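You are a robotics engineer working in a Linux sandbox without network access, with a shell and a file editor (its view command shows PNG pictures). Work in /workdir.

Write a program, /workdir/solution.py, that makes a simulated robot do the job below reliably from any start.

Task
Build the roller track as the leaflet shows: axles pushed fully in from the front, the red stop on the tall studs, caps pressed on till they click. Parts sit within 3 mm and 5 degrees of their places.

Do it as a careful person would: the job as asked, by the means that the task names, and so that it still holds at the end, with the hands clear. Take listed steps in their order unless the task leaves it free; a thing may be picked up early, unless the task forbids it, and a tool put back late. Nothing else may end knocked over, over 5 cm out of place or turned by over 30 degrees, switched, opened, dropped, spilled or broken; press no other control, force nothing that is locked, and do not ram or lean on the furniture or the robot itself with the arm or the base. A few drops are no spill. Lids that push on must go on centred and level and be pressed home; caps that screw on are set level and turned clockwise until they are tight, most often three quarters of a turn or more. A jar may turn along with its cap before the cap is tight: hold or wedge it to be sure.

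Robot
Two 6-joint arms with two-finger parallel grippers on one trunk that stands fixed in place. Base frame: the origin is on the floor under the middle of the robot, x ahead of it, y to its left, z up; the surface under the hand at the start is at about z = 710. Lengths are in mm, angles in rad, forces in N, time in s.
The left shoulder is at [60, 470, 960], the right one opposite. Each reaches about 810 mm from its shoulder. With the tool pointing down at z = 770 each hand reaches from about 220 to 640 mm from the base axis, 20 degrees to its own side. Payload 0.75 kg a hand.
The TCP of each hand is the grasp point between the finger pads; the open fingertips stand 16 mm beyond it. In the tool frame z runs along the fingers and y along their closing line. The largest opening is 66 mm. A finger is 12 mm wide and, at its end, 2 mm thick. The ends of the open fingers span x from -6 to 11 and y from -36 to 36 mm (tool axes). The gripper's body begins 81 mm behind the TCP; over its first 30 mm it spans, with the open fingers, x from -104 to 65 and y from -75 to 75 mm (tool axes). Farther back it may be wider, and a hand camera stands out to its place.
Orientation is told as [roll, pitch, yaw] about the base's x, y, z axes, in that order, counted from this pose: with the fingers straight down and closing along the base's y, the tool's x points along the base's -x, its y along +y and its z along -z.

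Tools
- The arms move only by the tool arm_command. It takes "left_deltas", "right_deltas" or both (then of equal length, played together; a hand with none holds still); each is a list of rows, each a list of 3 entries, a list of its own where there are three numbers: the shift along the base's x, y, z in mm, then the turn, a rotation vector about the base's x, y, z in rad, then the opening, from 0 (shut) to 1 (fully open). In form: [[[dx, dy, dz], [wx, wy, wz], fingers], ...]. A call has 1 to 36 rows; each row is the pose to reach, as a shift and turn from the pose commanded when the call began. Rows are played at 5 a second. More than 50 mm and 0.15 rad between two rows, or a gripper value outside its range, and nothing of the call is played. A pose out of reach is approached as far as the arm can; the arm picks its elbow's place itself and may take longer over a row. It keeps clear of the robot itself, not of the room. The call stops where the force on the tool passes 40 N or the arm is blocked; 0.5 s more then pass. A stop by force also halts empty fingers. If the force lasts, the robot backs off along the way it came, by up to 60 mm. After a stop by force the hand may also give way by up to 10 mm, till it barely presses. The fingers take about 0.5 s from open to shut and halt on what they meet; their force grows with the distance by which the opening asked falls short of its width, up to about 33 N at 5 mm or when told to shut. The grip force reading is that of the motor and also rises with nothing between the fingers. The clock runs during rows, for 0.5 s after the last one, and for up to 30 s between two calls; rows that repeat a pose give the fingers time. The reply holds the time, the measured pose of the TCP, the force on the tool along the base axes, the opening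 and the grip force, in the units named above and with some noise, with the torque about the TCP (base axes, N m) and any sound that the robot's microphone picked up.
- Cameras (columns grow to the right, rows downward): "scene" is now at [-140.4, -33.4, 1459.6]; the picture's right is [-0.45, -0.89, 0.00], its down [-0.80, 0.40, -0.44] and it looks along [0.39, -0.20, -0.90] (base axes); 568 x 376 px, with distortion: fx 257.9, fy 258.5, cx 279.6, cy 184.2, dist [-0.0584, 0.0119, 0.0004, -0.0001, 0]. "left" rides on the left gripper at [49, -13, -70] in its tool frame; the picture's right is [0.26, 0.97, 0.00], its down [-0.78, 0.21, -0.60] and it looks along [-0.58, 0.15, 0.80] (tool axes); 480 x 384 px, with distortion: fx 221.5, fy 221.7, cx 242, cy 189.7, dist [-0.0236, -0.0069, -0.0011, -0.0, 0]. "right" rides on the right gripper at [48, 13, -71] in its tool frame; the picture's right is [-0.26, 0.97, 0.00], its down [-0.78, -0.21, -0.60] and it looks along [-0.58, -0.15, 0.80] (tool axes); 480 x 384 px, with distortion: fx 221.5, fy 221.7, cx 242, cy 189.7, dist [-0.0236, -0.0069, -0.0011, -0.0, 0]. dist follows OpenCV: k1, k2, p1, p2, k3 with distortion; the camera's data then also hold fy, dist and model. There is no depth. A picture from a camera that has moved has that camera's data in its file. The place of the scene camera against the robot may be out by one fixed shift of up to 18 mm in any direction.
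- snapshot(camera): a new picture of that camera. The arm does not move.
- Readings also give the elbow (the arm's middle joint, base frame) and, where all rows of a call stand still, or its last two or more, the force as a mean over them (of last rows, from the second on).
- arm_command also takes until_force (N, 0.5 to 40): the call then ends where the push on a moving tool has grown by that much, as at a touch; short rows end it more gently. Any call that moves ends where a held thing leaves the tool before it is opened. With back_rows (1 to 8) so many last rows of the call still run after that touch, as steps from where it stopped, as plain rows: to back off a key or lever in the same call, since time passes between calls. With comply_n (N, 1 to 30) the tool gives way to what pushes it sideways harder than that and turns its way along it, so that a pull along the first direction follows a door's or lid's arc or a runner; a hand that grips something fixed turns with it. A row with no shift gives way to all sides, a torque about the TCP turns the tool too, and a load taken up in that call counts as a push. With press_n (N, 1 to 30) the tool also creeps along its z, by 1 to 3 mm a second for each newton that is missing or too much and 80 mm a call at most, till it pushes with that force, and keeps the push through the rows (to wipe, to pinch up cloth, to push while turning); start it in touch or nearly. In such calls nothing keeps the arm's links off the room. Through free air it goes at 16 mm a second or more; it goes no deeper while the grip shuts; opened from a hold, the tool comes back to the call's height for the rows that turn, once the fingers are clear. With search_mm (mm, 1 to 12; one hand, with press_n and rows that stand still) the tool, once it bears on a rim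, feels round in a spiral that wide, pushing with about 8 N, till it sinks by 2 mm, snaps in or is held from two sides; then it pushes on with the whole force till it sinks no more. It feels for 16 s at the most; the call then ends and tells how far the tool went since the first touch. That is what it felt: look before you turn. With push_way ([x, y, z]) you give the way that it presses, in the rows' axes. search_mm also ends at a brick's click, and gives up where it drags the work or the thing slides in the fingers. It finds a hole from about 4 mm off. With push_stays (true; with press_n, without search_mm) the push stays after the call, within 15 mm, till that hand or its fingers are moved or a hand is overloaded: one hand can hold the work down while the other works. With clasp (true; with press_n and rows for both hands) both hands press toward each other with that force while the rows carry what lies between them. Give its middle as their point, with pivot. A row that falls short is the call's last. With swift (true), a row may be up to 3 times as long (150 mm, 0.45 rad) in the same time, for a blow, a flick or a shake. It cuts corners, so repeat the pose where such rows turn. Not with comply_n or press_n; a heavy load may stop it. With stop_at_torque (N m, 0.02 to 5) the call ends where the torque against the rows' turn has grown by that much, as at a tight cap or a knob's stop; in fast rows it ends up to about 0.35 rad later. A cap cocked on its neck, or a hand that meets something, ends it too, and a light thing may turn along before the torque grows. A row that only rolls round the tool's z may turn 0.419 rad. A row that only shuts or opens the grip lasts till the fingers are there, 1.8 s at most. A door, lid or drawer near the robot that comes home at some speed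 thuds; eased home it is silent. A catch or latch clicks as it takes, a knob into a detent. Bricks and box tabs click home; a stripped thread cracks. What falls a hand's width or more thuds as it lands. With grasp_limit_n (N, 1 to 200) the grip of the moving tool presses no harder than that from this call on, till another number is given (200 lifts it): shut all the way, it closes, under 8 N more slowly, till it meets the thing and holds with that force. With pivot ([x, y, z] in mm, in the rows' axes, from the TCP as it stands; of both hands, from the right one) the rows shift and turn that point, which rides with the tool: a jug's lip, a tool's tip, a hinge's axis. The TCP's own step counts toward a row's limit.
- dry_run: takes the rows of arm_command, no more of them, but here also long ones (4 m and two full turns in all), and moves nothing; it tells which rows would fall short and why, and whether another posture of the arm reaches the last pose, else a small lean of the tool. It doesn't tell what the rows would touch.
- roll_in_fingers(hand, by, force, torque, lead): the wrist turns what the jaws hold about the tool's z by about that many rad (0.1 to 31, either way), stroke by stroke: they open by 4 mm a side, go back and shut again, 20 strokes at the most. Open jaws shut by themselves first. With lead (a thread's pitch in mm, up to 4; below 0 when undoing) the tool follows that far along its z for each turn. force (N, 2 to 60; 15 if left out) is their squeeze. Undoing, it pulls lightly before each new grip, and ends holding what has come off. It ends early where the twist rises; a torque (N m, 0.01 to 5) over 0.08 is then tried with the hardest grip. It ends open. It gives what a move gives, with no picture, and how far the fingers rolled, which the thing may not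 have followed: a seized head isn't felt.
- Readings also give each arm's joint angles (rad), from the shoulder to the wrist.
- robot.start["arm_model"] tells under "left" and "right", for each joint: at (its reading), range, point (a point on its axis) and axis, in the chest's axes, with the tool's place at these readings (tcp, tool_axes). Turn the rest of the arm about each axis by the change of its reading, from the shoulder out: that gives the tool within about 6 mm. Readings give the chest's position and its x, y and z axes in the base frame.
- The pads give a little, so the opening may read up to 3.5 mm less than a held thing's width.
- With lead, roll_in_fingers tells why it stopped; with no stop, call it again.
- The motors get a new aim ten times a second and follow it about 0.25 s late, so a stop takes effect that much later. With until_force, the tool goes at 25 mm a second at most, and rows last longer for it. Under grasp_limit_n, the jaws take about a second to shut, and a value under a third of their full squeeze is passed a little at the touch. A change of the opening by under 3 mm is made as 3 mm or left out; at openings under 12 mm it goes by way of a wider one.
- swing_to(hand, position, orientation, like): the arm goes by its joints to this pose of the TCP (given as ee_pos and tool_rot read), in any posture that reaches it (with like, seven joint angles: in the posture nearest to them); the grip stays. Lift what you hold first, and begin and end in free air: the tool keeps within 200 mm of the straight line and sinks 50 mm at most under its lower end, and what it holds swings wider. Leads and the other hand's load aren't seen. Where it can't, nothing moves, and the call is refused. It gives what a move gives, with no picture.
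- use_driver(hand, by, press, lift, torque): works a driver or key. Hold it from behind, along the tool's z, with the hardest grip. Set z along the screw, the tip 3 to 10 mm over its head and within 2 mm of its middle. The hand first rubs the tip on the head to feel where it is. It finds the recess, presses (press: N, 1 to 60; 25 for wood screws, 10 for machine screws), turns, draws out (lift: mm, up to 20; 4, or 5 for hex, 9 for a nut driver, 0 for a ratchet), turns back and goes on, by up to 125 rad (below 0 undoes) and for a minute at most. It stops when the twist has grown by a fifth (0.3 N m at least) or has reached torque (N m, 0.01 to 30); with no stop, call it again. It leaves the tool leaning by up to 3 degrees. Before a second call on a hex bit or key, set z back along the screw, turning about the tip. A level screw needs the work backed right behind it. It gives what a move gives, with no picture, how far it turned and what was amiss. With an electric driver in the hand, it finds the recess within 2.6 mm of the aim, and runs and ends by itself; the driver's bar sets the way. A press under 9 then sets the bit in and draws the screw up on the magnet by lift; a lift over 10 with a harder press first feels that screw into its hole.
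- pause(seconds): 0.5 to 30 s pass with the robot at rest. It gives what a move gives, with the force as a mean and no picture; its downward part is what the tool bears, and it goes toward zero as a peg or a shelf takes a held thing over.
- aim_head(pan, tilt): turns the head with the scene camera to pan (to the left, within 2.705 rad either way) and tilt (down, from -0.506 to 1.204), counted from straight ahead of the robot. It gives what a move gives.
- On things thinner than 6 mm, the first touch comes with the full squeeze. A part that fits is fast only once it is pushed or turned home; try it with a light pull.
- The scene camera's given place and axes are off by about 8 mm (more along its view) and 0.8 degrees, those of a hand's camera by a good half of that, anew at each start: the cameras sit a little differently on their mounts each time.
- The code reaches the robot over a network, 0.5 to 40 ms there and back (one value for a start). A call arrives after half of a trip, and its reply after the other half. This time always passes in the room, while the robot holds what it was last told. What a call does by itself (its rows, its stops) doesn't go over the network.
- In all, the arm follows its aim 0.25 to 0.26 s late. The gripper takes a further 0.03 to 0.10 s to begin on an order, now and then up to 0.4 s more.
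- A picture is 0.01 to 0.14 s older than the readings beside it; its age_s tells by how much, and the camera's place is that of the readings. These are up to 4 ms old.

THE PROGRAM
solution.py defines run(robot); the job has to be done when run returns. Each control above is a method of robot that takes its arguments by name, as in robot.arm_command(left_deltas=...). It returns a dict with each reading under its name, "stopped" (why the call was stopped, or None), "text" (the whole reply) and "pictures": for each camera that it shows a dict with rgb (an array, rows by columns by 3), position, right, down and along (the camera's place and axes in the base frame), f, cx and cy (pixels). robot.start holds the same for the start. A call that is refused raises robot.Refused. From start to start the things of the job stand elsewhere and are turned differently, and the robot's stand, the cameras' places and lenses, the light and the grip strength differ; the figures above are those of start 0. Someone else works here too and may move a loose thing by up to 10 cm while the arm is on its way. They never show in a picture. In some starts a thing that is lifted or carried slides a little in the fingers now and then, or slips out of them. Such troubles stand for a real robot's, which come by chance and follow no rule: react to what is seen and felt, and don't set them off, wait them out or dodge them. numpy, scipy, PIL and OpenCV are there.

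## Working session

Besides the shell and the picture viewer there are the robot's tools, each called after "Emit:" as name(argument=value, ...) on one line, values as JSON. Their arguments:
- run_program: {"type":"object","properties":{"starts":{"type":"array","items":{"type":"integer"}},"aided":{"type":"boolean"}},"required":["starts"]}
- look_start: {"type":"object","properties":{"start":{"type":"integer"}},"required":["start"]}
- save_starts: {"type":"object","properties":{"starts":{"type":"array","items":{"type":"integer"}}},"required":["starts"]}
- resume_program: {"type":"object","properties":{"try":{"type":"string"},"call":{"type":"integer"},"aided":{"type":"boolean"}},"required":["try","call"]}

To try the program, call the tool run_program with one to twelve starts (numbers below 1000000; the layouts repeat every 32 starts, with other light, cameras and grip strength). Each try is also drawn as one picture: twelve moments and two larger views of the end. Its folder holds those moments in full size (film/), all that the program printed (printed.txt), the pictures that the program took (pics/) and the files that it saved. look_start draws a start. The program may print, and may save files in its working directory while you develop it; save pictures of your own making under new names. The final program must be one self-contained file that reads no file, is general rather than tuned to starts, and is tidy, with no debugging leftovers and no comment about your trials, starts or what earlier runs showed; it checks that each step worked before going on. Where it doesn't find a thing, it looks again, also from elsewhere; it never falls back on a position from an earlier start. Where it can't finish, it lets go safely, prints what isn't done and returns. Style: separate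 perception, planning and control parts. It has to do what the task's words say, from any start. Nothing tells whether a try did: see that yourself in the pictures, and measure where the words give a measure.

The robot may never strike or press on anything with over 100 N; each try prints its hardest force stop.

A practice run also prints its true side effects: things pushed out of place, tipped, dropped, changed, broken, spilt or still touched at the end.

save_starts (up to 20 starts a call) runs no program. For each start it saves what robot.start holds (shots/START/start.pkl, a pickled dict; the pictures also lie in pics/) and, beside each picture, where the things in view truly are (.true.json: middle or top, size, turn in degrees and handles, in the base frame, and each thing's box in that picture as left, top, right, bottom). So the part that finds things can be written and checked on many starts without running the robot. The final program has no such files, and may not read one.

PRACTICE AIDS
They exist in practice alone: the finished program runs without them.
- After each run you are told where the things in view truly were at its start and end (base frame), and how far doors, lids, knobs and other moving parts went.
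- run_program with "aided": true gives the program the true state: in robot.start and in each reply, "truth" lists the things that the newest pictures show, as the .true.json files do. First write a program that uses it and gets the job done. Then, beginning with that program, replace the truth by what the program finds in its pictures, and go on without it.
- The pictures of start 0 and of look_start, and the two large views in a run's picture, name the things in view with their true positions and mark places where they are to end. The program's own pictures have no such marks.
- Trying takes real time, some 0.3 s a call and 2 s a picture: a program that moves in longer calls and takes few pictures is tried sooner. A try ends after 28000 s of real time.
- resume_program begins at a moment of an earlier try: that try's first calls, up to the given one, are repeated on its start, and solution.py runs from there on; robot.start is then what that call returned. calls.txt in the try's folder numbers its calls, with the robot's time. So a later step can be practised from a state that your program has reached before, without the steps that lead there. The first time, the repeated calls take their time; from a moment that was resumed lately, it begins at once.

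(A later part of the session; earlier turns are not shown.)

```bash
cd /workdir && cat src/g_scene.py src/h_space.py
```

```text
from f_hand import *

TABLE_HEIGHT = 710
SIDES = ("left", "right")


class Trouble(Exception):
    """A step that can't be done."""


class Part(Frame):
    """A part of the kit. Its parent is the hand that holds it."""

    def __init__(self, kind, local, cov):
        super().__init__(local, cov, None, kind.solids)
        self.kind, self.built, self.origin = kind, False, local

    @property
    def keys(self):
        return apply(self.world, self.kind.keys)

    def about_pads(self, cov):
        """The covariance of a held part's pose, given that of its point between the pads."""
        lever = np.eye(6)
        lever[:3, 3:] = np.cross(self.local[:3, 3] - (FINGER_X, 0, 10), np.eye(3))
        return lever @ cov @ lever.T

    def sliding(self, mm):
        """How a held part may have moved between the pads."""
        return self.about_pads(spread((mm, 0.1, mm), (0.15, 1.4 * mm, 0.15)))

    def attach(self, hand, picked):
        """Notes that the hand has shut on the part, which has centred it and turned it flat to the pads."""
        t, self.origin = inv(hand.world) @ picked, self.world
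        across = t[:3, :3] @ self.kind.closing
        square = rot(np.cross(across, Y * np.sign(across[1]))) @ t[:3, :3]
        grip = min(apply(t, self.kind.grips), key=norm)
        self.local, self.parent = pose(grip * (1, 0, 1) + square @ t[:3, :3].T @ (t[:3, 3] - grip), square), hand
        self.cov = self.about_pads(spread((1, 0.5, 1), (1, 2, 1)))

    def detach(self):
        self.local, self.parent, self.cov = self.world, None, spread(1.5, 1.5)

    def overlaps(self, other):
        """Whether so much of this part would be inside the other that they can't both be there."""
        core = apply(inv(other.world) @ self.world, np.vstack([solid.shell(-3) for solid in self.kind.filled]))
        return np.mean(np.min([solid.clearance(core) for solid in other.kind.filled], axis=0) < 0) > 0.1


def level_poses(places, yaws):
    """A level pose for each of the places at each of the yaws."""
    poses = np.tile(np.eye(4), (len(places), len(yaws), 1, 1))
    poses[:, :, :3, :3], poses[:, :, :3, 3] = turns(2, np.array(yaws)), np.array(places)[:, None]
    return poses.reshape(-1, 4, 4)


def part_marks(kind):
    """The colours of a part inside its outline, and not just outside it."""
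    return Marks(*((solid.shell(outward), solid.colour, weight / len(kind.filled))
                   for solid in kind.filled for outward, weight in ((-2.5, 1), (5, -0.5))))


def finger_marks(hand):
    """The colour of the fingers inside their outline, as the hand's own camera sees it, and not outside it."""
    groups = []
    for finger in hand.fingers:
        wedge = finger.solids[0]
        seen, crease = wedge.outline(apply(inv(finger.world), hand.camera.world[:3, 3]))
        seen = seen[~crease & (wedge.points[seen, 2] > -15)]
        groups += [(apply(finger.world, wedge.points[seen] - 1.5 * sign * wedge.outward[seen]), "finger", sign)
                   for sign in (1, -1)]
    return Marks(*groups)


def kit_marks(placed):
    """The colours of the board, of the base plate and of the parts placed as (kind, pose)."""
    plate = np.array([(x, y, PLATE_TOP) for x in (-54, -40, 0, 54) for y in np.linspace(-152, 152, 12)])
    groups = [(plate, "plate", 0.25)]
    groups += [(apply(t, kind.solids[0].shell(-3)[::2]), kind.solids[0].colour, kind.length / 2000)
               for kind, t in placed]
    board = np.array([(x, y, 0) for x in np.linspace(-195, 110, 9) for y in np.linspace(-340, 340, 19)])
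    taken = cKDTree(np.vstack([points[:, :2] for points, _, _ in groups]))
    return Marks(*groups, (board[taken.query(board[:, :2])[0] > 22], "board", 0.4))


class Scene:
    """What is known of the kit, its parts and the hands, kept up to date by pictures."""

    def __init__(self, robot):
        self.robot, self.parts = robot, []
        self.kit, self.room = (Frame(np.eye(4), solids=solids) for solids in (kit_solids(), room_solids()))
        self.hands = [Hand(side, robot.start) for side in SIDES]
        self.fit, self.pictures, self.last_seen = None, [], {}
        self.random, self.setbacks = np.random.default_rng(0), 0

    @property
    def bodies(self):
        return [self.kit, self.room] + self.parts + [body for hand in self.hands for body in hand.bodies]

    def whim(self):
        """A cost drawn by chance, so that a step that has failed is planned differently."""
        return self.random.uniform(0, 3 * min(self.setbacks, 3))

    def loose(self, kind):
        return [part for part in self.parts if part.kind is kind and not part.built]

    def built(self, kind):
        return [part for part in self.parts if part.kind is kind and part.built]

    def shoot(self, hand):
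        return Picture(self.robot.snapshot(camera=hand.side)["pictures"][hand.side], hand.camera, hand.gain)

    def mount_camera(self, hand, pictures):
        """Finds how the hand's camera sits from the outline of its open fingers."""
        marks, eye = finger_marks(hand), hand.camera.world[:3, 3]
        maps = [ColourMap(picture, [], marks.colours, 2) for picture in pictures]
        turn, along, fits = np.kron(np.eye(2), hand.local[:3, :3]), np.r_[hand.camera.local[:3, 2], 0, 0, 0], []
        across = hand.camera.cov - 0.95 * hand.camera.cov[0, 0] * np.outer(along, along)
        for depth in np.outer(np.linspace(-12, 12, 7), along):
            step, _ = best_step(lambda steps: marks.score(maps, moved(marks.points, -(steps + depth) @ turn.T, eye)), across)
            fits.append(Fit(pictures, hand.fingers, hand.fingers, [hand.camera], (8, 5, 3, 2, 2), {hand.camera: step + depth}))
            fits[-1].undo()
        best = max(fits, key=lambda fit: fit.support(hand.fingers)[1])
        self.fit = best  # dev
        if best.support(hand.fingers)[1] < 0.65:
            return False
        hand.camera.nudge(best.total)
        return True

    def overview(self):
        """Seeks the kit in a picture from the head; if it is there, notes where it and its big parts are."""
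        data = self.robot.snapshot(camera="scene")["pictures"]["scene"]
        eye = Frame(camera_pose(data), spread((20, 20, 15), (0.8, 0.8, 2)))
        picture, marks = Picture(data, eye), kit_marks([(ROLLER, runner) for runner in RUNNERS])
        places = [(x, y, TABLE_HEIGHT - TABLE_TOP) for x in range(300, 700, 16) for y in range(-500, 500, 16)]
        kit, _ = marks.best_pose([ColourMap(picture, [], marks.colours, 1.5, 1.8)],
                                 level_poses(places, np.arange(-42, 43, 6) * DEG), spread(10, (0.5, 0.5, 3)))
        eye.local, self.parts = inv(kit) @ eye.local, []
        picture.balance([self.kit])
        self.fit = Fit([picture], [self.kit, self.room], [self.kit], [eye], (5, 3, 2))
        if self.fit.support([self.kit])[1] < 0.4:
            return False
        kit = camera_pose(data) @ inv(eye.local)
        kit = pose(np.r_[kit[:2, 3], TABLE_HEIGHT - TABLE_TOP], rot(rotvec(kit[:3, :3]) * Z))
        for hand in self.hands:
            hand.base = inv(kit)
            hand.set(hand.q, hand.opening)
        self.take_stock((ROLLER, RAIL, STOP), [picture])
        return len(self.parts) >= 4

    def missing(self, kind):
        return sum(part.kind is kind for part in self.parts) < kind.count

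    def seek(self, kind, pictures):
        """The best match by colour for a part that lies where no known body does; None if there is none."""
        marks, middle = part_marks(kind), apply(kind.rest, kind.solids[0].centre)
        maps, places = [ColourMap(picture, self.bodies, marks.colours) for picture in pictures], [np.zeros((0, 3))]
        for colour_map, level in product(maps, (0, TABLE_TOP)):
            pixels = np.argwhere(colour_map.maps[..., marks.colours[0]] > 0.2)[:, ::-1]
            eye, rays = colour_map.picture.eye, colour_map.picture.rays(pixels)
            rays = rays[rays[:, 2] < -0.1]
            beneath = eye + rays * (level + middle[2] - eye[2]) / rays[:, 2:] - middle[2] * Z
            on_board = ((beneath > BOARD.low) & (beneath < BOARD.high))[:, :2].all(1)
            places.append(beneath[on_board == (level == 0)])
        places = np.vstack(places)
        places = places[(np.abs(places[:, :2] - (-60, 0)) < (200, 450)).all(1)]
        if not len(places):
            return None
        places = places[np.unique(places[:, :2] // (kind.width / 3 + 1), axis=0, return_index=True)[1]]
        yaws = np.arange(-np.pi / 2, np.pi * (1.5 if kind is AXLE else 0.5), kind.width / kind.length)
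        poses = level_poses(places[::len(places) // 400 + 1], yaws) @ shifted(kind.rest, -middle * (1, 1, 0))
        cov = spread((4, 4, 0.2), (0.2, 0.2, 3))
        if (last := self.last_seen.get(kind.name)) is not None:
            poses = np.vstack([poses, [shifted(last, -drop * Z) for drop in range(0, int(max(last[2, 3], 1)), 3)]])
            cov = spread(3, 3)
        t, score = marks.best_pose(maps, poses, cov)
        print("seek", kind.name, t[:3, 3], round(score, 2))  # dev
        return Part(kind, t, cov) if score > 0.3 else None

    def confirm(self, new, pictures):
        """Fits parts that were added on a guess, and takes back those whose outlines the pictures don't show."""
        if new:
            fit = Fit(pictures, self.bodies, new, new, (4, 3, 2))
            fit.accept()
            for part in new:
                part.cov = part.cov + spread((2, 2, 0.2), (0.2, 0.2, 1))
                expected, share = fit.support([part])
                print(part.kind.name, part.world[:3, 3], expected, round(share, 2))  # dev
                twin = any(part.overlaps(other) for other in self.parts[:self.parts.index(part)] if other.kind is part.kind)
                if twin or expected < (30 if part.kind is AXLE else 8) or share < 0.45:
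                    self.parts.remove(part)

    def take_stock(self, kinds, pictures):
        """Adds the parts of these kinds that are missing so far, where colours and outlines show them."""
        known = len(self.parts)
        for kind in kinds:
            while self.missing(kind) and (part := self.seek(kind, pictures)):
                self.parts.append(part)
        self.confirm(self.parts[known:], pictures)

    def vacant(self, kind, poses):
        """Those of the poses at which a part of this kind would be clear of the loose parts and of its like."""
        others = [apply(part.world, part.kind.skin) for part in self.parts
                  if part.parent is None and (not part.built or part.kind is kind)]
        taken = cKDTree(np.vstack(others + [1e4 * Z]))
        return [t for t in poses if taken.query(apply(t, kind.skin))[0].min() > 8]

    def check_saddles(self, pictures):
        """Adds the axles that lie in their saddles."""
        new = [Part(AXLE, t, spread((2, 1, 0.5), 0.5)) for t in self.vacant(AXLE, SADDLES)]
        self.parts += new
        self.confirm(new, pictures)

    def register(self, hand, picture, needed):
        """Finds a hand's pose, however roughly it is known, from its picture; tells if that shows enough outlines."""
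        standing, derivative = self.standing, hand.freedom()[1]
        marks = kit_marks([(part.kind, part.world) for part in standing[1:]])
        screens = [body for body in self.bodies if body not in standing + [self.room]]
        maps, cov = [ColourMap(picture, screens, marks.colours, 3, 1.8)], derivative @ hand.cov @ derivative.T

        def fit_from(step, windows):
            hand.nudge(step)
            picture.balance(self.bodies)
            hand.nudge(-step)
            return Fit([picture], self.bodies, standing, [hand] + standing[1:], windows, {hand: step})

        best = None
        for caution in (0.01, 1, 0.003, 0.03, 0):
            def score(steps):
                doubt = (steps.T * np.linalg.solve(cov, steps.T)).sum(0)
                return marks.score(maps, moved(marks.points, -steps, hand.local[:3, 3])) - caution * doubt

            step = hand.cov @ derivative.T @ np.linalg.solve(cov, best_step(score, cov, 1000, 7)[0])
            fit = fit_from(step, (12, 9, 6, 4, 3, 2))
            fit.undo()
            print("  register", caution, "%d/%.2f" % fit.support(standing), derivative @ fit.total[fit.slices[0]])  # dev
            if fit.support(standing)[1] > needed:
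                needed, best = fit.support(standing)[1], fit.total[fit.slices[0]]
                if needed > 0.85:
                    break
        if best is not None:
            self.fit = fit_from(best, (6, 4, 3, 2))
            self.fit.accept()
            hand.gain = picture.gain
        return best is not None

    @property
    def standing(self):
        return [self.kit] + [part for part in self.parts if part.parent is None]

    @property
    def traced(self):
        return [self.kit] + self.parts + [finger for hand in self.hands for finger in hand.fingers]

    def look(self, hands, windows=(5, 3, 2), sliding=0.5):
        """Takes a picture from each of these hands and fits all that they show; held parts may have slid so far."""
        self.pictures = [self.shoot(hand) for hand in hands]
        for part in self.parts:
            part.cov = part.cov + (spread(0.05, 0.03) if part.parent is None else part.sliding(sliding))
        for hand in self.hands:
            hand.cov[hand.WANDER, hand.WANDER] += spread(0.2, 0.05)
        self.jolt(0.05)
        fit = Fit(self.pictures, self.bodies, self.traced, self.hands + self.parts, windows)
        supports = [fit.support(self.standing, picture) for picture in self.pictures]
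        if any(expected > 120 and share < 0.5 for expected, share in supports):
            fit.undo()
            for hand, picture, (expected, share) in zip(hands, self.pictures, supports):
                if expected > 120 and share < 0.5:
                    self.reorient(hand, picture, max(share + 0.15, 0.55))
            fit = Fit(self.pictures, self.bodies, self.traced, self.hands + self.parts, windows)
        self.fit = fit
        self.fit.accept([part for part in self.parts if self.fit.support([part])[1] < 0.3])

    def reorient(self, hand, picture, needed):
        """Finds a hand anew whose picture doesn't suit the model, as after the board has been pushed."""
        known, hand.cov = hand.cov, hand.cov + 0.3 * hand.prior
        if self.register(hand, picture, needed):
            self.jolt(5)
        else:
            hand.cov = known

    def jolt(self, mm):
        """Allows for the board having slid on the table by about so much."""
        for hand in self.hands:
            hand.cov[hand.STAND, hand.STAND] += spread((mm, mm, 0), (0, 0, mm / 5))

    def seen(self, part):
        """Whether the last look showed the part's outline where it is thought to be."""
        expected, share = self.fit.support([part])
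        return expected >= 8 and share >= 0.4

    def missed(self, part):
        """Whether the last look should have shown the part's outline, and didn't."""
        return self.fit.support([part])[0] >= 8 and not self.seen(part)

    def relocate(self, part, cov):
        """Seeks a part in the last look's pictures, within cov of where it was thought to be; tells if it was found."""
        marks, (expected, share) = part_marks(part.kind), self.fit.support([part])
        others = [body for body in self.bodies if body is not part]
        maps = [ColourMap(picture, others, marks.colours, 1.5) for picture in self.pictures]
        turn = np.kron(np.eye(2), part.parent.world[:3, :3] if part.parent else np.eye(3))
        points, known = apply(part.world, marks.points), part.cov
        step, score = best_step(lambda steps: marks.score(maps, moved(points, steps @ turn.T, part.world[:3, 3])), cov)
        part.cov = cov
        fit = Fit(self.pictures, self.bodies, [part], [part], (8, 5, 3, 2), {part: step})
        count, better = fit.support([part])
        print("relocate", part.kind.name, expected, round(share, 2), "->", count, round(better, 2), "score", round(score, 2), fit.total[:3], fit.total[3:] / DEG)  # dev
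        if better >= max(0.45, share + 0.1) and count * better >= 15:
            fit.accept()
            return True
        fit.undo()
        part.cov = known
        return False

    def audit(self):
        """Seeks anew, or forgets, the loose parts that the last look should have shown clearly, and didn't."""
        for part in self.standing[1:]:
            expected, share = self.fit.support([part])
            if not part.built and expected >= 30 and share < (0.15 if part.kind is AXLE else 0.35):
                if not self.relocate(part, spread((10, 10, 1), (1, 1, 10))):
                    self.lose(part)

    def load(self, hand):
        return next((part for part in self.parts if part.parent is hand), None)

    def lose(self, part):
        """Forgets a part that isn't where it was thought to be."""
        self.parts.remove(part)
        self.last_seen[part.kind.name] = part.world

    def read(self, reply):
        """Takes in the robot's readings. Fingers that have shut all the way have lost what they held."""
        for hand in self.hands:
            hand.read(reply)
        for part in [part for part in self.parts if part.parent and part.parent.opening < 2]:
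            self.lose(part)
            raise Trouble(f"the {part.kind.name} slipped out of the fingers")

    def doubt(self, part, hands):
        """By how many mm pictures from these hands would leave the keys of a part in doubt."""
        estimates = self.hands + [part]
        information = block_diag(*(np.linalg.inv(hand.cov + 0.3 * hand.prior) for hand in self.hands),
                                 np.linalg.inv(spread(2, 2)))
        for hand in hands:
            edges = Edges(Picture(hand.lens, hand.camera), self.bodies, self.traced)
            jacobian = edges.linearised(estimates)
            information += jacobian.T @ (jacobian * edges.weights()[:, None])
        keys = part.keys
        jacobian = slopes(keys.repeat(3, 0), np.tile(np.eye(3), (len(keys), 1)), [part], np.zeros(keys.size, int),
                          self.kit, estimates)
        return np.sqrt(np.trace(jacobian @ np.linalg.solve(information, jacobian.T)) / len(keys))
from g_scene import *

BODY_SKIN = np.vstack([solid.shell(4, 14) for solid in hand_solids() + [camera_solid()]])
FINGER_SKIN = np.vstack([solid.skin(spacing) for solid, spacing in zip(finger_solids(1), (4, 10))])
# The robot's own platform, in the base frame, with the distance that the arms keep from it.
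PLATFORM = box((-300, 183), (-700, 700), (600, 848), "other")
ARM_MARGIN = 35
FULL_STRETCH = 603


def hand_skin(opening):
    finger = FINGER_SKIN + opening / 2 * Y
    return np.vstack([BODY_SKIN, finger, finger * (1, -1, 1)])


def forearm_skin(hand, q):
    elbow, wrist = apply(hand.stand, hand.chain.links(hand.true_angles(q))[0][1:3])
    return (np.linspace(elbow, wrist, 10)[:, None] + 38 * np.vstack([np.eye(3), -np.eye(3)])).reshape(-1, 3)


class Obstacles:
    """Solids to be kept clear of, each given with its pose and a margin."""

    def __init__(self, entries):
        self.entries = [(solid, inv(t), margin) for solid, t, margin in entries]
        self.low = np.array([apply(t, solid.corners).min(0) - margin for solid, t, margin in entries])
        self.high = np.array([apply(t, solid.corners).max(0) + margin for solid, t, margin in entries])

    def clearance(self, points, enough):
        """The least distance of the points beyond the margins, if that is less than enough."""
        near = (self.low < points.max(0) + enough) & (self.high > points.min(0) - enough)
        for k in np.flatnonzero(near.all(1)):
            close = points[((points > self.low[k] - enough) & (points < self.high[k] + enough)).all(1)]
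            if len(close):
                solid, to_solid, margin = self.entries[k]
                enough = min(enough, solid.clearance(apply(to_solid, close)).min() - margin)
                if enough < -2:
                    break
        return enough


def arm_entries(hand):
    entries = [(solid, body.world, ARM_MARGIN) for body in hand.bodies for solid in body.solids]
    return entries + [(Solid(forearm_skin(hand, hand.q), "other", False), np.eye(4), ARM_MARGIN)]


class Space:
    """Where one hand can go among the things of the scene, but for those ignored, and the given entries."""

    def __init__(self, scene, hand, entries=(), ignored=()):
        bodies = [scene.kit, scene.room] + [p for p in scene.parts if p not in ignored and p.parent is not hand]
        self.hand, self.whim = hand, scene.whim
        self.obstacles = Obstacles([(solid, body.world, 0) for body in bodies for solid in body.solids
                                    if solid.colour != "hole"] + [(PLATFORM, hand.stand, -12), *entries])

    def leeway(self, q):
        """How far the joints are from their limits, at the least."""
        return ((q[:, None] - self.hand.chain.limits) * (1, -1)).min()

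    def posture(self, tool):
        """The posture for this pose, if it is clear of the joints' limits and of a straight elbow or wrist."""
        q = self.hand.posture(tool)
        if q is None or self.leeway(q) < 0 or self.stretch(q) > FULL_STRETCH or abs(q[3]) > 1.9 or abs(q[4]) < 0.15:
            return None
        return q

    def stretch(self, q):
        corners = self.hand.chain.links(q)[0]
        return norm(corners[2] - corners[0])

    def effort(self, q):
        """How awkward a posture is: stretched, leaning, twisted, near a limit, or with a nearly straight wrist."""
        tilt, stretch = np.arccos(np.clip(-self.hand.chain.links(q)[2][2, 2], -1, 1)), self.stretch(q)
        terms = [(stretch - 480) / 40, (stretch - 585) / 3, tilt / (25 * DEG), abs(q[5]) / 2.5, (abs(q[5]) - 2.8) * 20,
                 (0.1 - self.leeway(q)) * 40, (0.4 - abs(q[4])) * 12]
        return (np.maximum(terms, 0) ** 2).sum()

    def clearance(self, q, skin, enough=20):
        """How clear the arm is in this posture, with skin as the points that go with the tool."""
        points = np.vstack([apply(self.hand.place(q), skin), forearm_skin(self.hand, q)])
        platform = PLATFORM.clearance(apply(self.hand.chain.pose(q), skin)).min()
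        return self.obstacles.clearance(points, enough if platform > 12 else min(enough, 1 + platform / 4))

    def withdrawn(self, q, up, back):
        """The posture with the tool higher, and nearer to the shoulder."""
        tool = self.hand.place(q)
        way = unit((apply(self.hand.stand, self.hand.chain.shoulder) - tool[:3, 3]) * (1, 1, 0))
        return self.posture(shifted(tool, up * Z + back * way))

    def between(self, a, b, mm, rad):
        """Postures on the line from a to b, so close that the tool moves about so far from one to the next."""
        poses = [self.hand.chain.pose(q) for q in np.linspace(a, b, 5)]
        steps = np.abs([gap(t, before) for before, t in zip(poses, poses[1:])])
        count = 4 * max(np.linalg.norm(steps[:, :3], axis=1).max() / mm, np.linalg.norm(steps[:, 3:], axis=1).max() / rad)
        return list(np.linspace(a, b, int(count) + 2)[1:])

    def route(self, goal, skin, margin=15):
        """The corners of a clear way to the goal posture; None if there is none."""
        start = self.hand.q
        ends = [(q, self.hand.place(q)[:3, 3], self.clearance(q, skin, margin) - 1.5) for q in (start, goal)]

        def clear(a, b):
            for q in self.between(a, b, 16, 0.1):
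                at = self.hand.place(q)[:3, 3]
                needed = min([margin] + [least + 0.15 * norm(at - end) for _, end, least in ends])
                if self.clearance(q, skin, margin) < needed:
                    return False
            return True

        lifts = [(0, 0), (30, 0), (60, 15), (100, 40), (60, 100), (150, 100), (220, 160)]
        firsts, lasts = ([self.withdrawn(q, *lift) if any(lift) else q for lift in lifts] for q in (start, goal))
        firsts = [(k, q) for k, q in enumerate(firsts) if q is not None and (not k or clear(start, q))]
        lasts = [(k, q) for k, q in enumerate(lasts) if q is not None and (not k or clear(q, goal))]
        for (_, first), (_, last) in sorted(product(firsts, lasts), key=lambda p: p[0][0] ** 2 + p[1][0] ** 2):
            if clear(first, last):
                return [first, last, goal]
        return None
```

```bash
cd /workdir && cat src/i_plan.py src/j_arm.py
```

```text
from h_space import *

LEANS = np.array([0, 15, -15, 25, -25, 35, -35, 45, -45]) * DEG
# How much wider than a part the fingers are when they reach for it and when they let go of it.
REACH_PLAY, RELEASE_PLAY = 12, 7


def basis(first, second):
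    """The rotation whose x is along the first vector and whose y is as near as can be to the second."""
    third = unit(np.cross(first, second))
    return np.c_[unit(first), np.cross(third, unit(first)), third]


def grips(kind):
    """The poses, in a part's frame, in which the tool can hold it."""
    for point, side, lean in product(kind.grips, (1,) if kind is CAP else (1, -1), LEANS):
        r = rot(kind.closing * lean) @ basis(np.cross(side * kind.closing, -Z), side * kind.closing)
        yield pose(point - r @ (FINGER_X, 0, FINGER_END - kind.depth), r)


def spins(kind, t):
    """The poses that are the same as this one but for a turn about a round part's axis."""
    if kind.axis is None:
        return [t]
    if kind is CAP:
        return [t @ pose(r=rot(Z * angle)) for angle in np.arange(0, 360, 20) * DEG]
    level = basis(t[:3, 0], np.cross(Z, t[:3, 0]))
    return [pose(t[:3, 3], level @ rot(X * angle)) for angle in LEANS]


def as_picked(kind, t):
    """The poses in which a part lying at t may come to be in the fingers, each with a cost; they can tip a bar."""
    skews = [(t @ pose(r=rot(Y * angle * DEG)), abs(angle) / 2.5) for angle in (4, -4, 8, -8, 14, -14) if kind.axis is None]
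    return [(spun, 0) for spun in spins(kind, t)] + skews


def as_placed(kind, t):
    """The poses that do for a part that is to be at t."""
    ends = [t] if kind in (AXLE, CAP) else [t, t @ pose(r=rot(Z * np.pi))]
    return [(spun, 0) for end in ends for spun in spins(kind, end)]


def cheapest(space, options, grip, skin, shifts, bound=np.inf):
    """Of the (pose, cost) options for a part, the best for the arm at all the shifts; gives (cost, pose)."""
    ranked, best = [], (bound, None)
    for t, cost in options:
        postures = list(takewhile(lambda q: q is not None, (space.posture(shifted(t @ grip, s)) for s in shifts)))
        if len(postures) == len(shifts):
            ranked.append((cost + space.whim() + max(map(space.effort, postures)), t, postures))
    for cost, t, postures in sorted(ranked, key=lambda entry: entry[0]):
        if cost >= best[0]:
            break
        clearance = min(space.clearance(q, skin, 4) for q in postures)
        cost += (4 - clearance) ** 2 / 2 + 25 * max(1 - clearance, 0)
        if clearance > -2 and cost < best[0]:
            best = (cost, t)
    return best


# A narrow opening that a part meets so far before its seat, at these points, while it is held at the pivots.
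Mouth = namedtuple("Mouth", "before points pivots", defaults=[[]])


class Seat:
    """Where a part belongs, the mouths that it passes, in their order, and the way that it comes.

    It is let go so far short of its home, and counts as set once it is within the slack of that.
    The trim is added to the aim at the first mouth, for an arm that sags as it pushes.
    """

    def __init__(self, home, mouths=(), way=-Z, short=0, slack=3, trim=0 * Z):
        self.home, self.mouths, self.way, self.short, self.slack, self.trim = home, mouths, way, short, slack, trim
        self.pose = shifted(home, -short * way)
        self.stroke = (mouths[0].before if mouths else 5) + 14

    def best(self, space, kind, grip, bound=np.inf):
        return cheapest(space, as_placed(kind, self.pose), grip, hand_skin(kind.width + RELEASE_PLAY),
                        [0 * self.way, -self.stroke * self.way], bound)

    def lag(self, part):
        """How far a part on its way into the seat is from where it is let go; infinite if it is elsewhere."""
        offsets = min((part.keys - apply(t, part.kind.keys) for t, _ in as_placed(part.kind, self.pose)), key=norm)
        lag, aside = lag_and_aside(offsets, self.way)
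        return lag if aside < 6 and -self.short - 6 < lag < self.stroke else np.inf


def lag_and_aside(offsets, way):
    """How far the offsets go against the way, and how far across it, at the most."""
    return (offsets @ -way).max(), np.linalg.norm(np.cross(offsets, way), axis=1).max()


def rail_seat(x):
    tall, short = (x, -STUD_Y, 80), (x, STUD_Y, 60)
    return Seat(pose((x, 0, 33)), [Mouth(74.2, [tall, short]), Mouth(52.2, [short], [tall])])


def roller_seat(scene, y):
    x = np.mean([rail.world[0, 3] for rail in scene.built(RAIL)])
    return Seat(pose((x, y, 40.7)), [Mouth(28.3, [(-40, y, RAIL_TOP), (40, y, RAIL_TOP)])])


def axle_seat(scene, y):
    front = min(scene.built(RAIL), key=lambda rail: rail.world[0, 3]).world[:3, 3]
    near, far = (-STUD_X, y, AXLE_HEIGHT), (41, y, AXLE_HEIGHT)
    return Seat(pose((front[0] - 7 + 51.4, y + front[1], AXLE_HEIGHT - 0.4)),
                [Mouth(104, [near]), Mouth(89, [near]), Mouth(8, [far], [near])], X, 11, 25, 1.5 * Z)


def stop_seat():
    studs = [(x, -STUD_Y, 80) for x in (-STUD_X, STUD_X)]
    return Seat(pose((0, -STUD_Y, 65), rot(Z * np.pi / 2)), [Mouth(32.2, studs)])


def cap_seat(x, y):
    home = pose((x, y, (STOP_TOP if y < 0 else RAIL_TOP) + 8.5))
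    return Seat(home, [Mouth(6.2, [home[:3, 3]])], short=4)


def spots(scene, kind):
    """The places where a part can be put down for a while."""
    if kind is ROLLER:
        seats = [Seat(t) for t in RUNNERS] + [roller_seat(scene, y) for y in SLOTS[3:]]
        return [seat for seat in seats if scene.vacant(kind, [seat.pose])]
    if kind is RAIL:
        poses = level_poses(list(product((-112, -160), (0, -45, 45), (0,))), [0])
    else:
        yaws = {STOP: (0, np.pi / 2), AXLE: (0, np.pi / 2, -np.pi / 2)}.get(kind, (0,))
        rows = (-135, -84) if kind is CAP else (-135,)
        poses = level_poses(list(product(rows, (0, 60, -60, 120, -120), (0,))), yaws)
    return [Seat(t) for t in scene.vacant(kind, poses @ kind.rest)]


Transfer = namedtuple("Transfer", "cost hand picked grip")


def plan_pick(space, kind, lying, grip, bound):
    """The cost of taking a part that lies at a pose with this grip, and the part's pose as it is taken."""
    closing = np.vstack([hand_skin(kind.width + REACH_PLAY), hand_skin(kind.width)])
    return cheapest(space, as_picked(kind, lying), grip, closing, [0 * Z, 25 * Z], bound)


def plan_transfer(scene, part, lying, seat, bound):
    """The best hand and grip to take a part that lies at a pose to a seat; with no hand if there is none."""
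    best = Transfer(bound, None, None, None)
    for hand in scene.hands[::-1]:
        space = Space(scene, hand, (), [part])
        for grip in grips(part.kind):
            cost, placed = seat.best(space, part.kind, grip, best.cost)
            if placed is not None:
                more, picked = plan_pick(space, part.kind, lying, grip, best.cost - cost)
                if picked is not None:
                    best = Transfer(cost + more, hand, picked, grip)
    return best


def plan_fetch(scene, parts, seat, directly=True):
    """The best way to bring one of the parts toward a seat: (part, transfer, the spot where it stops over or None)."""
    best, bound = (None, None, None), 45
    for part in parts if directly else ():
        if (direct := plan_transfer(scene, part, part.world, seat, bound)).hand:
            best, bound = (part, direct, None), direct.cost
    for spot in spots(scene, parts[0].kind) if bound > 16 else ():
        if norm((spot.pose - seat.pose)[:3, 3]) > 20:
            second = plan_transfer(scene, parts[0], spot.pose, seat, bound - 3)
            for part in parts if second.hand else ():
                if (first := plan_transfer(scene, part, part.world, spot, bound - 2 - second.cost)).hand:
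                    best, bound = (part, first, spot), first.cost + second.cost + 1
    return best


def shut_in(scene, part):
    """Whether no hand could well take a loose part once the rails stand."""
    rails = [(RAIL.solids[0], rail_seat(x).home, 0) for x in (-STUD_X, STUD_X)]
    return all(plan_pick(Space(scene, hand, rails, [part]), part.kind, part.world, grip, 24)[1] is None
               for hand, grip in product(scene.hands, grips(part.kind)))


def plan_press(scene, part, home, point, way, stroke):
    """The best hand, and its pose at the end, for shut fingertips to push a point of a part along the way home."""
    best = (np.inf, None, None)
    for hand, side, lean in product(scene.hands, (1, -1), LEANS):
        r = rot(Y * lean) @ basis(np.cross(side * Y, -Z), side * Y)
        if r[:, 2] @ way > 0.25:
            corner = (FINGER_X + np.clip(25 * r[:, 0] @ way, -4.9, 4.9), 0, FINGER_END)
            grip = pose(point - r @ corner, r)
            cost, t = cheapest(Space(scene, hand, (), [part]), [(spun, 0) for spun in spins(part.kind, home)], grip,
                               hand_skin(0), [0 * way, -stroke * way], best[0])
            if t is not None:
                best = (cost, hand, t @ grip)
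    return best[1:]


def views(space, target, distances, elevations=(20, 35, 50, 70)):
    """Each (cost, posture) in which the hand's camera has the target just clear of its fingertips, the best first."""
    hand, found = space.hand, []
    sight = hand.camera.local[:3, :3] @ unit((0, -0.2, 1))
    for azimuth, elevation, roll in product(np.arange(0, 360, 22.5) * DEG, np.array(elevations) * DEG, (0, -0.7, 0.7)):
        way = rot(Z * azimuth) @ rot(Y * elevation) @ X
        r = rot(way * roll) @ basis(way, np.cross(Z, way)) @ basis(sight, Y).T
        for distance in distances:
            q = space.posture(pose(target - distance * way - r @ hand.camera.local[:3, 3], r))
            if q is not None:
                found.append((distance / 25 + space.effort(q) / 4, q))
    return sorted(found, key=lambda entry: entry[0])


def plan_view(scene, space, part, others=(), count=14):
    """The posture from which a free hand's camera, along with those of the others, tells most of a part's keys."""
    hand, keys, skin = space.hand, part.keys, hand_skin(WIDEST)
    now, opening, chosen = hand.q, hand.opening, []
    for _, q in [(0, now)] + views(space, keys[0], (150, 190, 240, 300, 380, 480)):
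        eye = apply(hand.place(q), hand.camera.local[:3, 3])
        if all(norm(eye - other) > 70 for other, _ in chosen) and space.clearance(q, skin, 18) >= (18 if chosen else 12):
            chosen.append((eye, q))
            if len(chosen) == count:
                break
    doubts = []
    for _, q in chosen:
        hand.set(q, WIDEST)
        doubts.append(scene.doubt(part, [hand, *others]) * (0.8 if q is now else 1) * (1 + scene.whim() / 10))
    hand.set(now, opening)
    return [chosen[k][1] for k in np.argsort(doubts)]
from i_plan import *


class Arm:
    """Drives one hand. Its joints rest short of their aims, by their sag and friction; the aims make up for that."""

    STIFFNESS = np.array([500, 265, 370, 100, 170, 100])

    def __init__(self, robot, scene, hand):
        self.robot, self.scene, self.hand = robot, scene, hand
        self.aim, self.opening, self.synced = hand.q.copy(), WIDEST, False
        self.way, self.bias = np.ones(6), np.zeros((2, 6))
        self.reply, self.clicks = robot.start, 0

    @property
    def force(self):
        """The force with which the tool presses, in the kit's axes."""
        return -self.hand.stand[:3, :3] @ self.reply[self.hand.side + "_contact_force"]

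    def lead(self, q, way):
        """How far the aims lie from the joints when these have just moved the given ways (1 or -1)."""
        loads = self.hand.chain.loads(q)
        sag = loads * [0, 3.5, 1.8, 8, 8, 0] + [0, 0.5, 0, 0, 0, 0]
        friction = np.array([2.3, 4 + 2.2 * abs(loads[1]), 5, 3.5, 3.5, 3.5])
        return (way * friction - sag) / 1000 + np.where(way > 0, *self.bias)

    def take(self, reply, aim):
        """Notes the reply to a command that was to end at this aim."""
        self.reply, self.aim = reply, aim
        heard = [line for line in reply["text"].splitlines() if line.startswith("heard")]
        self.clicks += any("snap" in line or "click" in line for line in heard)
        if reply["stopped"]:
            self.aim, self.synced = np.array(reply[self.hand.side + "_joint angles"])[JOINTS], False
            self.scene.jolt(2)
        self.scene.read(reply)
        if reply["stopped"]:
            raise Trouble(f"the {self.hand.side} arm was stopped: {reply['stopped']}")

    def swing(self, q):
        """Sets the aim outright, in free air."""
        tool = self.hand.chain.pose(q)
        angles = Rotation.from_matrix(tool[:3, :3] * (-1, 1, -1)).as_euler("xyz")
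        self.synced = True
        self.take(self.robot.swing_to(hand=self.hand.side, position=tool[:3, 3].tolist(), orientation=angles.tolist(),
                                      like=np.insert(q, 2, 0).tolist()), q)

    def play(self, aims):
        """Sends the joints' aims, one for each row unless they lie far apart."""
        fine, aims = [], list(np.clip(aims, *(self.hand.chain.limits + (0.004, -0.004)).T))
        for before, aim in zip([self.aim] + aims, aims):
            step = gap(self.hand.chain.pose(aim), self.hand.chain.pose(before))
            fine += list(np.linspace(before, aim, int(max(norm(step[:3]) / 44, norm(step[3:]) / 0.135)) + 2)[1:])
        for at in range(0, len(fine), 36):
            start, chunk = self.hand.chain.pose(self.aim), fine[at:at + 36]
            steps = [gap(self.hand.chain.pose(aim), start).tolist() for aim in chunk]
            rows = [[step[:3], step[3:], self.opening / WIDEST] for step in steps]
            self.take(self.robot.arm_command(**{self.hand.side + "_deltas": rows}), chunk[-1])

    def follow(self, postures, free=True):
        """Moves through postures, one for each row. In free air, how far they are missed is learnt."""
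        aims, before = [], self.hand.q
        for q in postures:
            moving = np.abs(q - before) > 0.0012
            self.way, before = np.where(moving, np.sign(q - before), self.way), np.where(moving, q, before)
            aims.append(q + self.lead(q, self.way))
        self.play(aims)
        if free and self.synced:
            miss = np.clip(postures[-1] - self.hand.q, -0.01, 0.01)
            self.bias += miss * np.where([self.way > 0, self.way < 0], 0.25, 0.12)

    def line(self, tool, shares):
        """The postures at these shares of the straight way to a pose."""
        step = gap(tool, self.hand.local)
        postures = [self.hand.posture(nudged(self.hand.local, step * share)) for share in shares]
        if any(q is None for q in postures) or np.abs(np.diff([self.hand.q] + postures, axis=0)).max() > 1:
            raise Trouble("a place is out of reach")
        return np.array(postures)

    def move(self, tool, speed=20, free=True):
        """Moves the tool straight to a pose, by so many mm a row at the most."""
        step = gap(tool, self.hand.local)
        count = int(max(norm(step[:3]) / speed, norm(step[3:]) / (0.005 * speed))) + 1
        self.follow(self.line(tool, np.arange(1, count + 1) / count), free)

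    def sway(self, way, mouth):
        """Two joint steps that move the points at a mouth by 1 mm across the way. They spare the sticky shoulder."""
        hand, across = self.hand, np.linalg.svd([way])[2][1:].T
        jacobian = np.kron(np.eye(2), hand.stand[:3, :3]) @ hand.chain.jacobian(hand.q)
        rows = [(np.eye(3) - 0.7 * np.outer(way, way)) @ (jacobian[:3] + np.cross(jacobian[3:].T, lever).T)
                for lever in np.array(mouth.points + mouth.pivots) - hand.local[:3, 3]]
        wanted = np.vstack([across] * len(mouth.points) + [0 * across] * (len(mouth.pivots) + 2))
        return np.linalg.lstsq(np.vstack(rows + [np.diag([25, 3000, 25, 15, 15, 15])]), wanted, rcond=None)[0].T

    def feel(self, tool, way, mouth, radius):
        """Moves the tool slowly to a pose, circling at first, so that what it holds slips off the rim of a mouth."""
        rows = np.arange(1, 21)
        angles, radii = rows * np.pi / 3, radius * np.interp(rows, (0, 2, 16, 18), (0, 1, 1, 0))
        circles = (radii * [np.cos(angles), np.sin(angles)]).T @ self.sway(way, mouth)
        self.follow(self.line(tool, np.interp(rows, (0, 3, 17, 20), (0, 0.25, 0.75, 1))) + circles, False)

    def grip(self, opening):
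        self.opening = float(np.clip(opening, 0, WIDEST))
        self.play([self.aim])

    def push(self, tool, force):
        """Aims at a pose and beyond it, so far that the tool would press there with this force."""
        q = self.line(tool, [1])[0]
        give = self.hand.chain.jacobian(q)[:3].T @ (force @ self.hand.stand[:3, :3]) / 1000 / self.STIFFNESS
        self.way = np.where(give > 0, 1.0, -1.0)
        self.play(list(np.linspace(self.aim, q + give + self.lead(q, np.clip(give / 0.004, -1, 1)), 4)[1:]))

    def bear(self, tool, way, limit):
        """Presses ever harder along the way, and not across it, till a click, the limit, or the pose is well passed."""
        tool = shifted(self.hand.local, way * ((tool - self.hand.local)[:3, 3] @ way))
        asked, clicks = np.zeros(3), self.clicks
        for count in range(16):
            felt = self.force @ way
            beyond = (self.hand.local - tool)[:3, 3] @ way
            print("   bear", asked, self.force, round(beyond, 1), self.clicks - clicks)  # dev
            if self.clicks > clicks or beyond > 4 or count and felt >= limit:
                break
            asked += way * np.clip(limit - felt, 2, 6) - (0.4 if count else 0) * (self.force - felt * way)
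            self.push(tool, asked)
```

```bash
cd /workdir && cat src/k_robot.py
```

```text
from j_arm import *


class Worker:
    """Both arms and the cameras together: going places, looking, taking hold and letting go."""

    def __init__(self, robot):
        self.robot, self.scene = robot, Scene(robot)
        self.arms = [Arm(robot, self.scene, hand) for hand in self.scene.hands]

    def arm_of(self, hand):
        return self.arms[self.scene.hands.index(hand)]

    def other(self, arm):
        return self.arms[1 - self.arms.index(arm)]

    def skin(self, arm):
        part = self.scene.load(arm.hand)
        held = [] if part is None else [apply(part.local, part.kind.skin)]
        return np.vstack([hand_skin(arm.hand.opening)] + held)

    def space(self, arm):
        return Space(self.scene, arm.hand, arm_entries(self.other(arm).hand))

    def rest_posture(self, arm):
        return arm.hand.chain.solve(pose((330, 340 if arm is self.arms[0] else -420, 1010), np.diag([-1.0, 1, -1])))

    def try_travel(self, arm, goal):
        """Goes to a posture by a clear way, if there is one."""
        space, skin = self.space(arm), self.skin(arm)
        corners = space.route(goal, skin) if space.clearance(goal, skin, 1) > 0 else None
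        if corners is None:
            return False
        postures = []
        for a, b in zip([arm.hand.q] + corners, corners):
            if np.abs(a - b).max() > 1e-6:
                line = space.between(a, b, 25, 0.085)
                share = np.arange(1, len(line) + 1) / len(line)
                postures += [a + (b - a) * s for s in share * share * (3 - 2 * share)]
        if postures:
            arm.follow(postures)
        if not arm.synced:
            arm.swing(arm.aim)
        return True

    def travel(self, arm, goal):
        """Goes to a posture, sending the other arm to its rest if that is in the way."""
        if goal is not None and not self.try_travel(arm, goal):
            self.try_travel(self.other(arm), self.rest_posture(self.other(arm)))
            goal = goal if self.try_travel(arm, goal) else None
        if goal is None:
            raise Trouble("no clear way was found")

    def make_room(self, arm, tools):
        """Sends the other arm to its rest if it is in the way of the hand at any of these poses."""
        other, skin = self.other(arm), self.skin(arm)
        obstacles = Obstacles(arm_entries(other.hand))
        if any(obstacles.clearance(apply(tool, skin), 5) < 5 for tool in tools):
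            self.try_travel(other, self.rest_posture(other))

    def open_hand(self, arm):
        if arm.opening < WIDEST:
            arm.grip(WIDEST)

    def back_off(self, arm):
        """Draws an empty hand back from whatever it is close to, and opens it."""
        if self.scene.load(arm.hand) is None:
            for _ in range(3):
                if self.space(arm).clearance(arm.hand.q, hand_skin(WIDEST), 8) < 8:
                    arm.move(shifted(arm.hand.local @ pose(-18 * Z), 6 * Z), 10, False)
            self.open_hand(arm)

    def survey(self):
        """Finds the kit and its parts, and how each arm and camera really stands."""
        scene = self.scene
        shots = [[Picture(hand.lens, hand.camera)] for hand in scene.hands]
        for arm, pictures in zip(self.arms, shots):
            arm.swing(self.rest_posture(arm))
            pictures.append(scene.shoot(arm.hand))
        for pan in (None, -0.4, 0, -0.8, 0.4):
            if pan is not None:
                self.robot.aim_head(pan=pan, tilt=1.0)
            if scene.overview():
                break
        else:
            raise Trouble("the kit was not found")
        for arm, pictures, side in zip(self.arms, shots, (1, -1)):
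            hand, known = arm.hand, False
            for target, distance in (((-50, 90), 330), ((-40, 230), 260), ((-60, 60), 250)):
                space = self.space(arm)
                options = views(space, np.array([target[0], target[1] * side, 0]), (distance, distance + 60), (50, 65))
                if not any(space.clearance(q, self.skin(arm), 50) >= 50 and self.try_travel(arm, q) for _, q in options):
                    continue
                if known:
                    scene.look([hand], (10, 6, 4, 3, 2))
                else:
                    scene.pictures = [scene.shoot(hand)]
                    pictures += scene.pictures
                    known = scene.mount_camera(hand, pictures) and scene.register(hand, pictures[-1], 0.65)
                if known:
                    scene.audit()
                    scene.take_stock((ROLLER, RAIL, STOP, CAP), scene.pictures)
                    scene.check_saddles(scene.pictures)
            if not known:
                raise Trouble(f"the {hand.side} camera did not find the kit")
            self.travel(arm, self.rest_posture(arm))
        for kind in KINDS:
            self.search(kind)

    def view(self, target, distances, elevations=(50, 70)):
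        """Looks at a place from above, with whichever empty hand does that best; tells whether one could."""
        options = [(cost, arm, q) for arm in self.arms if self.scene.load(arm.hand) is None
                   for cost, q in views(self.space(arm), np.asarray(target, float), distances, elevations)]
        for _, arm, q in sorted(options, key=lambda option: option[0])[:60]:
            if Space(self.scene, arm.hand).clearance(q, hand_skin(WIDEST), 45) >= 45:
                self.open_hand(arm)
                self.make_room(arm, [arm.hand.place(q)])
                if self.try_travel(arm, q):
                    self.scene.look([arm.hand], (10, 6, 4, 3, 2))
                    self.scene.audit()
                    return True
        return False

    def search(self, kind):
        """Looks over the board from one place after another, till no part of this kind is missing."""
        scene = self.scene
        last = scene.last_seen.get(kind.name, np.eye(4))[:3, 3] * (1, 1, 0)
        places = sorted(product((-150, 40), (-280, -100, 100, 280), (0,)), key=lambda place: norm(place - last))
        for place, distance in [(last, 290)] + [(place, 240) for place in places]:
            if scene.missing(kind) and self.view(place, (distance, distance + 50, distance + 100)):
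                scene.take_stock((kind,), scene.pictures)

    def verify(self, part):
        """Takes a close look at a part, and forgets it if it isn't to be found there."""
        part.cov, part.built = part.cov + spread(2, 2), False
        if self.view(part.world[:3, 3], (170, 210, 260, 320)) and part in self.scene.parts and self.scene.missed(part):
            if not self.scene.relocate(part, spread(6, 8)):
                self.scene.lose(part)

    def follow_up(self, part, planned):
        """Makes sure that a part to be picked still lies about where it was when the pick was planned."""
        print("target", part.kind.name, "%d/%.2f" % self.scene.fit.support([part]), gap(part.world, planned)[:3])  # dev
        if not self.scene.seen(part) and not self.scene.relocate(part, spread((8, 8, 1), (1, 1, 8))):
            self.scene.lose(part)
            raise Trouble(f"the {part.kind.name} is no longer where it was")
        if np.abs(part.keys - apply(planned, part.kind.keys)).max() > 9:
            raise Trouble(f"the {part.kind.name} has moved")

    def pick(self, part, transfer, way_out):
        arm, kind, planned = self.arm_of(transfer.hand), part.kind, part.world
        relative = inv(planned) @ transfer.picked

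        def tool(back):
            return part.world @ relative @ transfer.grip @ pose(-back * Z)

        self.open_hand(arm)
        self.make_room(arm, [tool(0), tool(30)])
        self.travel(arm, arm.hand.posture(tool(55)))
        part.cov = part.cov + spread((1.5, 1.5, 0.2), (0.2, 0.2, 1))
        self.scene.look([arm.hand], (8, 5, 3, 2))
        self.follow_up(part, planned)
        arm.move(tool(28))
        self.scene.look([arm.hand])
        self.follow_up(part, planned)
        arm.opening = kind.width + REACH_PLAY
        for back, speed in ((6, 10), (0, 6)):
            arm.move(tool(back), speed)
            self.scene.look([arm.hand])
            print("close", "%d/%.2f" % self.scene.fit.support([part]), gap(arm.hand.local, tool(back))[:3])  # dev
        arm.grip(0)
        if abs(arm.hand.opening - kind.width + 1) > 4:
            arm.grip(kind.width + REACH_PLAY)
            raise Trouble(f"the fingers missed the {kind.name}")
        part.attach(arm.hand, part.world @ relative)
        arm.move(shifted(arm.hand.local, way_out), 10, False)
        self.look_at_load(arm, [arm.hand], (8, 5, 3, 2), 1.5)
        return arm

    def look_at_load(self, arm, hands, windows=(5, 3, 2), sliding=0.5):
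        """Looks, and seeks the held part anew if it isn't where the fingers had it."""
        part = self.scene.load(arm.hand)
        self.scene.look(hands, windows, sliding)
        if self.scene.missed(part) and sliding > 0.2:
            self.scene.relocate(part, part.sliding(6))

    def watch(self, arm, goal):
        """Brings the other hand's camera to where it sees the held part best on its way to the goal."""
        part, watcher, hand = self.scene.load(arm.hand), self.other(arm), arm.hand
        entries, now = arm_entries(hand), hand.q
        hand.set(arm.line(goal @ inv(part.local), [1])[0], hand.opening)
        entries += arm_entries(hand)
        hand.set(now, hand.opening)
        self.open_hand(watcher)
        return any(self.try_travel(watcher, q)
                   for q in plan_view(self.scene, Space(self.scene, watcher.hand, entries), part, [hand]))

    def let_down(self, arm):
        """Lowers the held part onto whatever lies under it, and lets go."""
        space, skin, tool = self.space(arm), self.skin(arm), arm.hand.local
        while (q := space.posture(shifted(tool, -3 * Z))) is not None and space.clearance(q, skin, 2) > 0:
            tool = shifted(tool, -3 * Z)
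        arm.move(tool, 8, False)
        self.release(arm)

    def release(self, arm):
        part = self.scene.load(arm.hand)
        arm.grip(part.kind.width + RELEASE_PLAY)
        part.detach()
        arm.move(arm.hand.local @ pose(-30 * Z), 10)
        self.open_hand(arm)
        self.scene.look(self.scene.hands)
        if self.scene.missed(part):
            self.scene.relocate(part, spread(4, 5))
```

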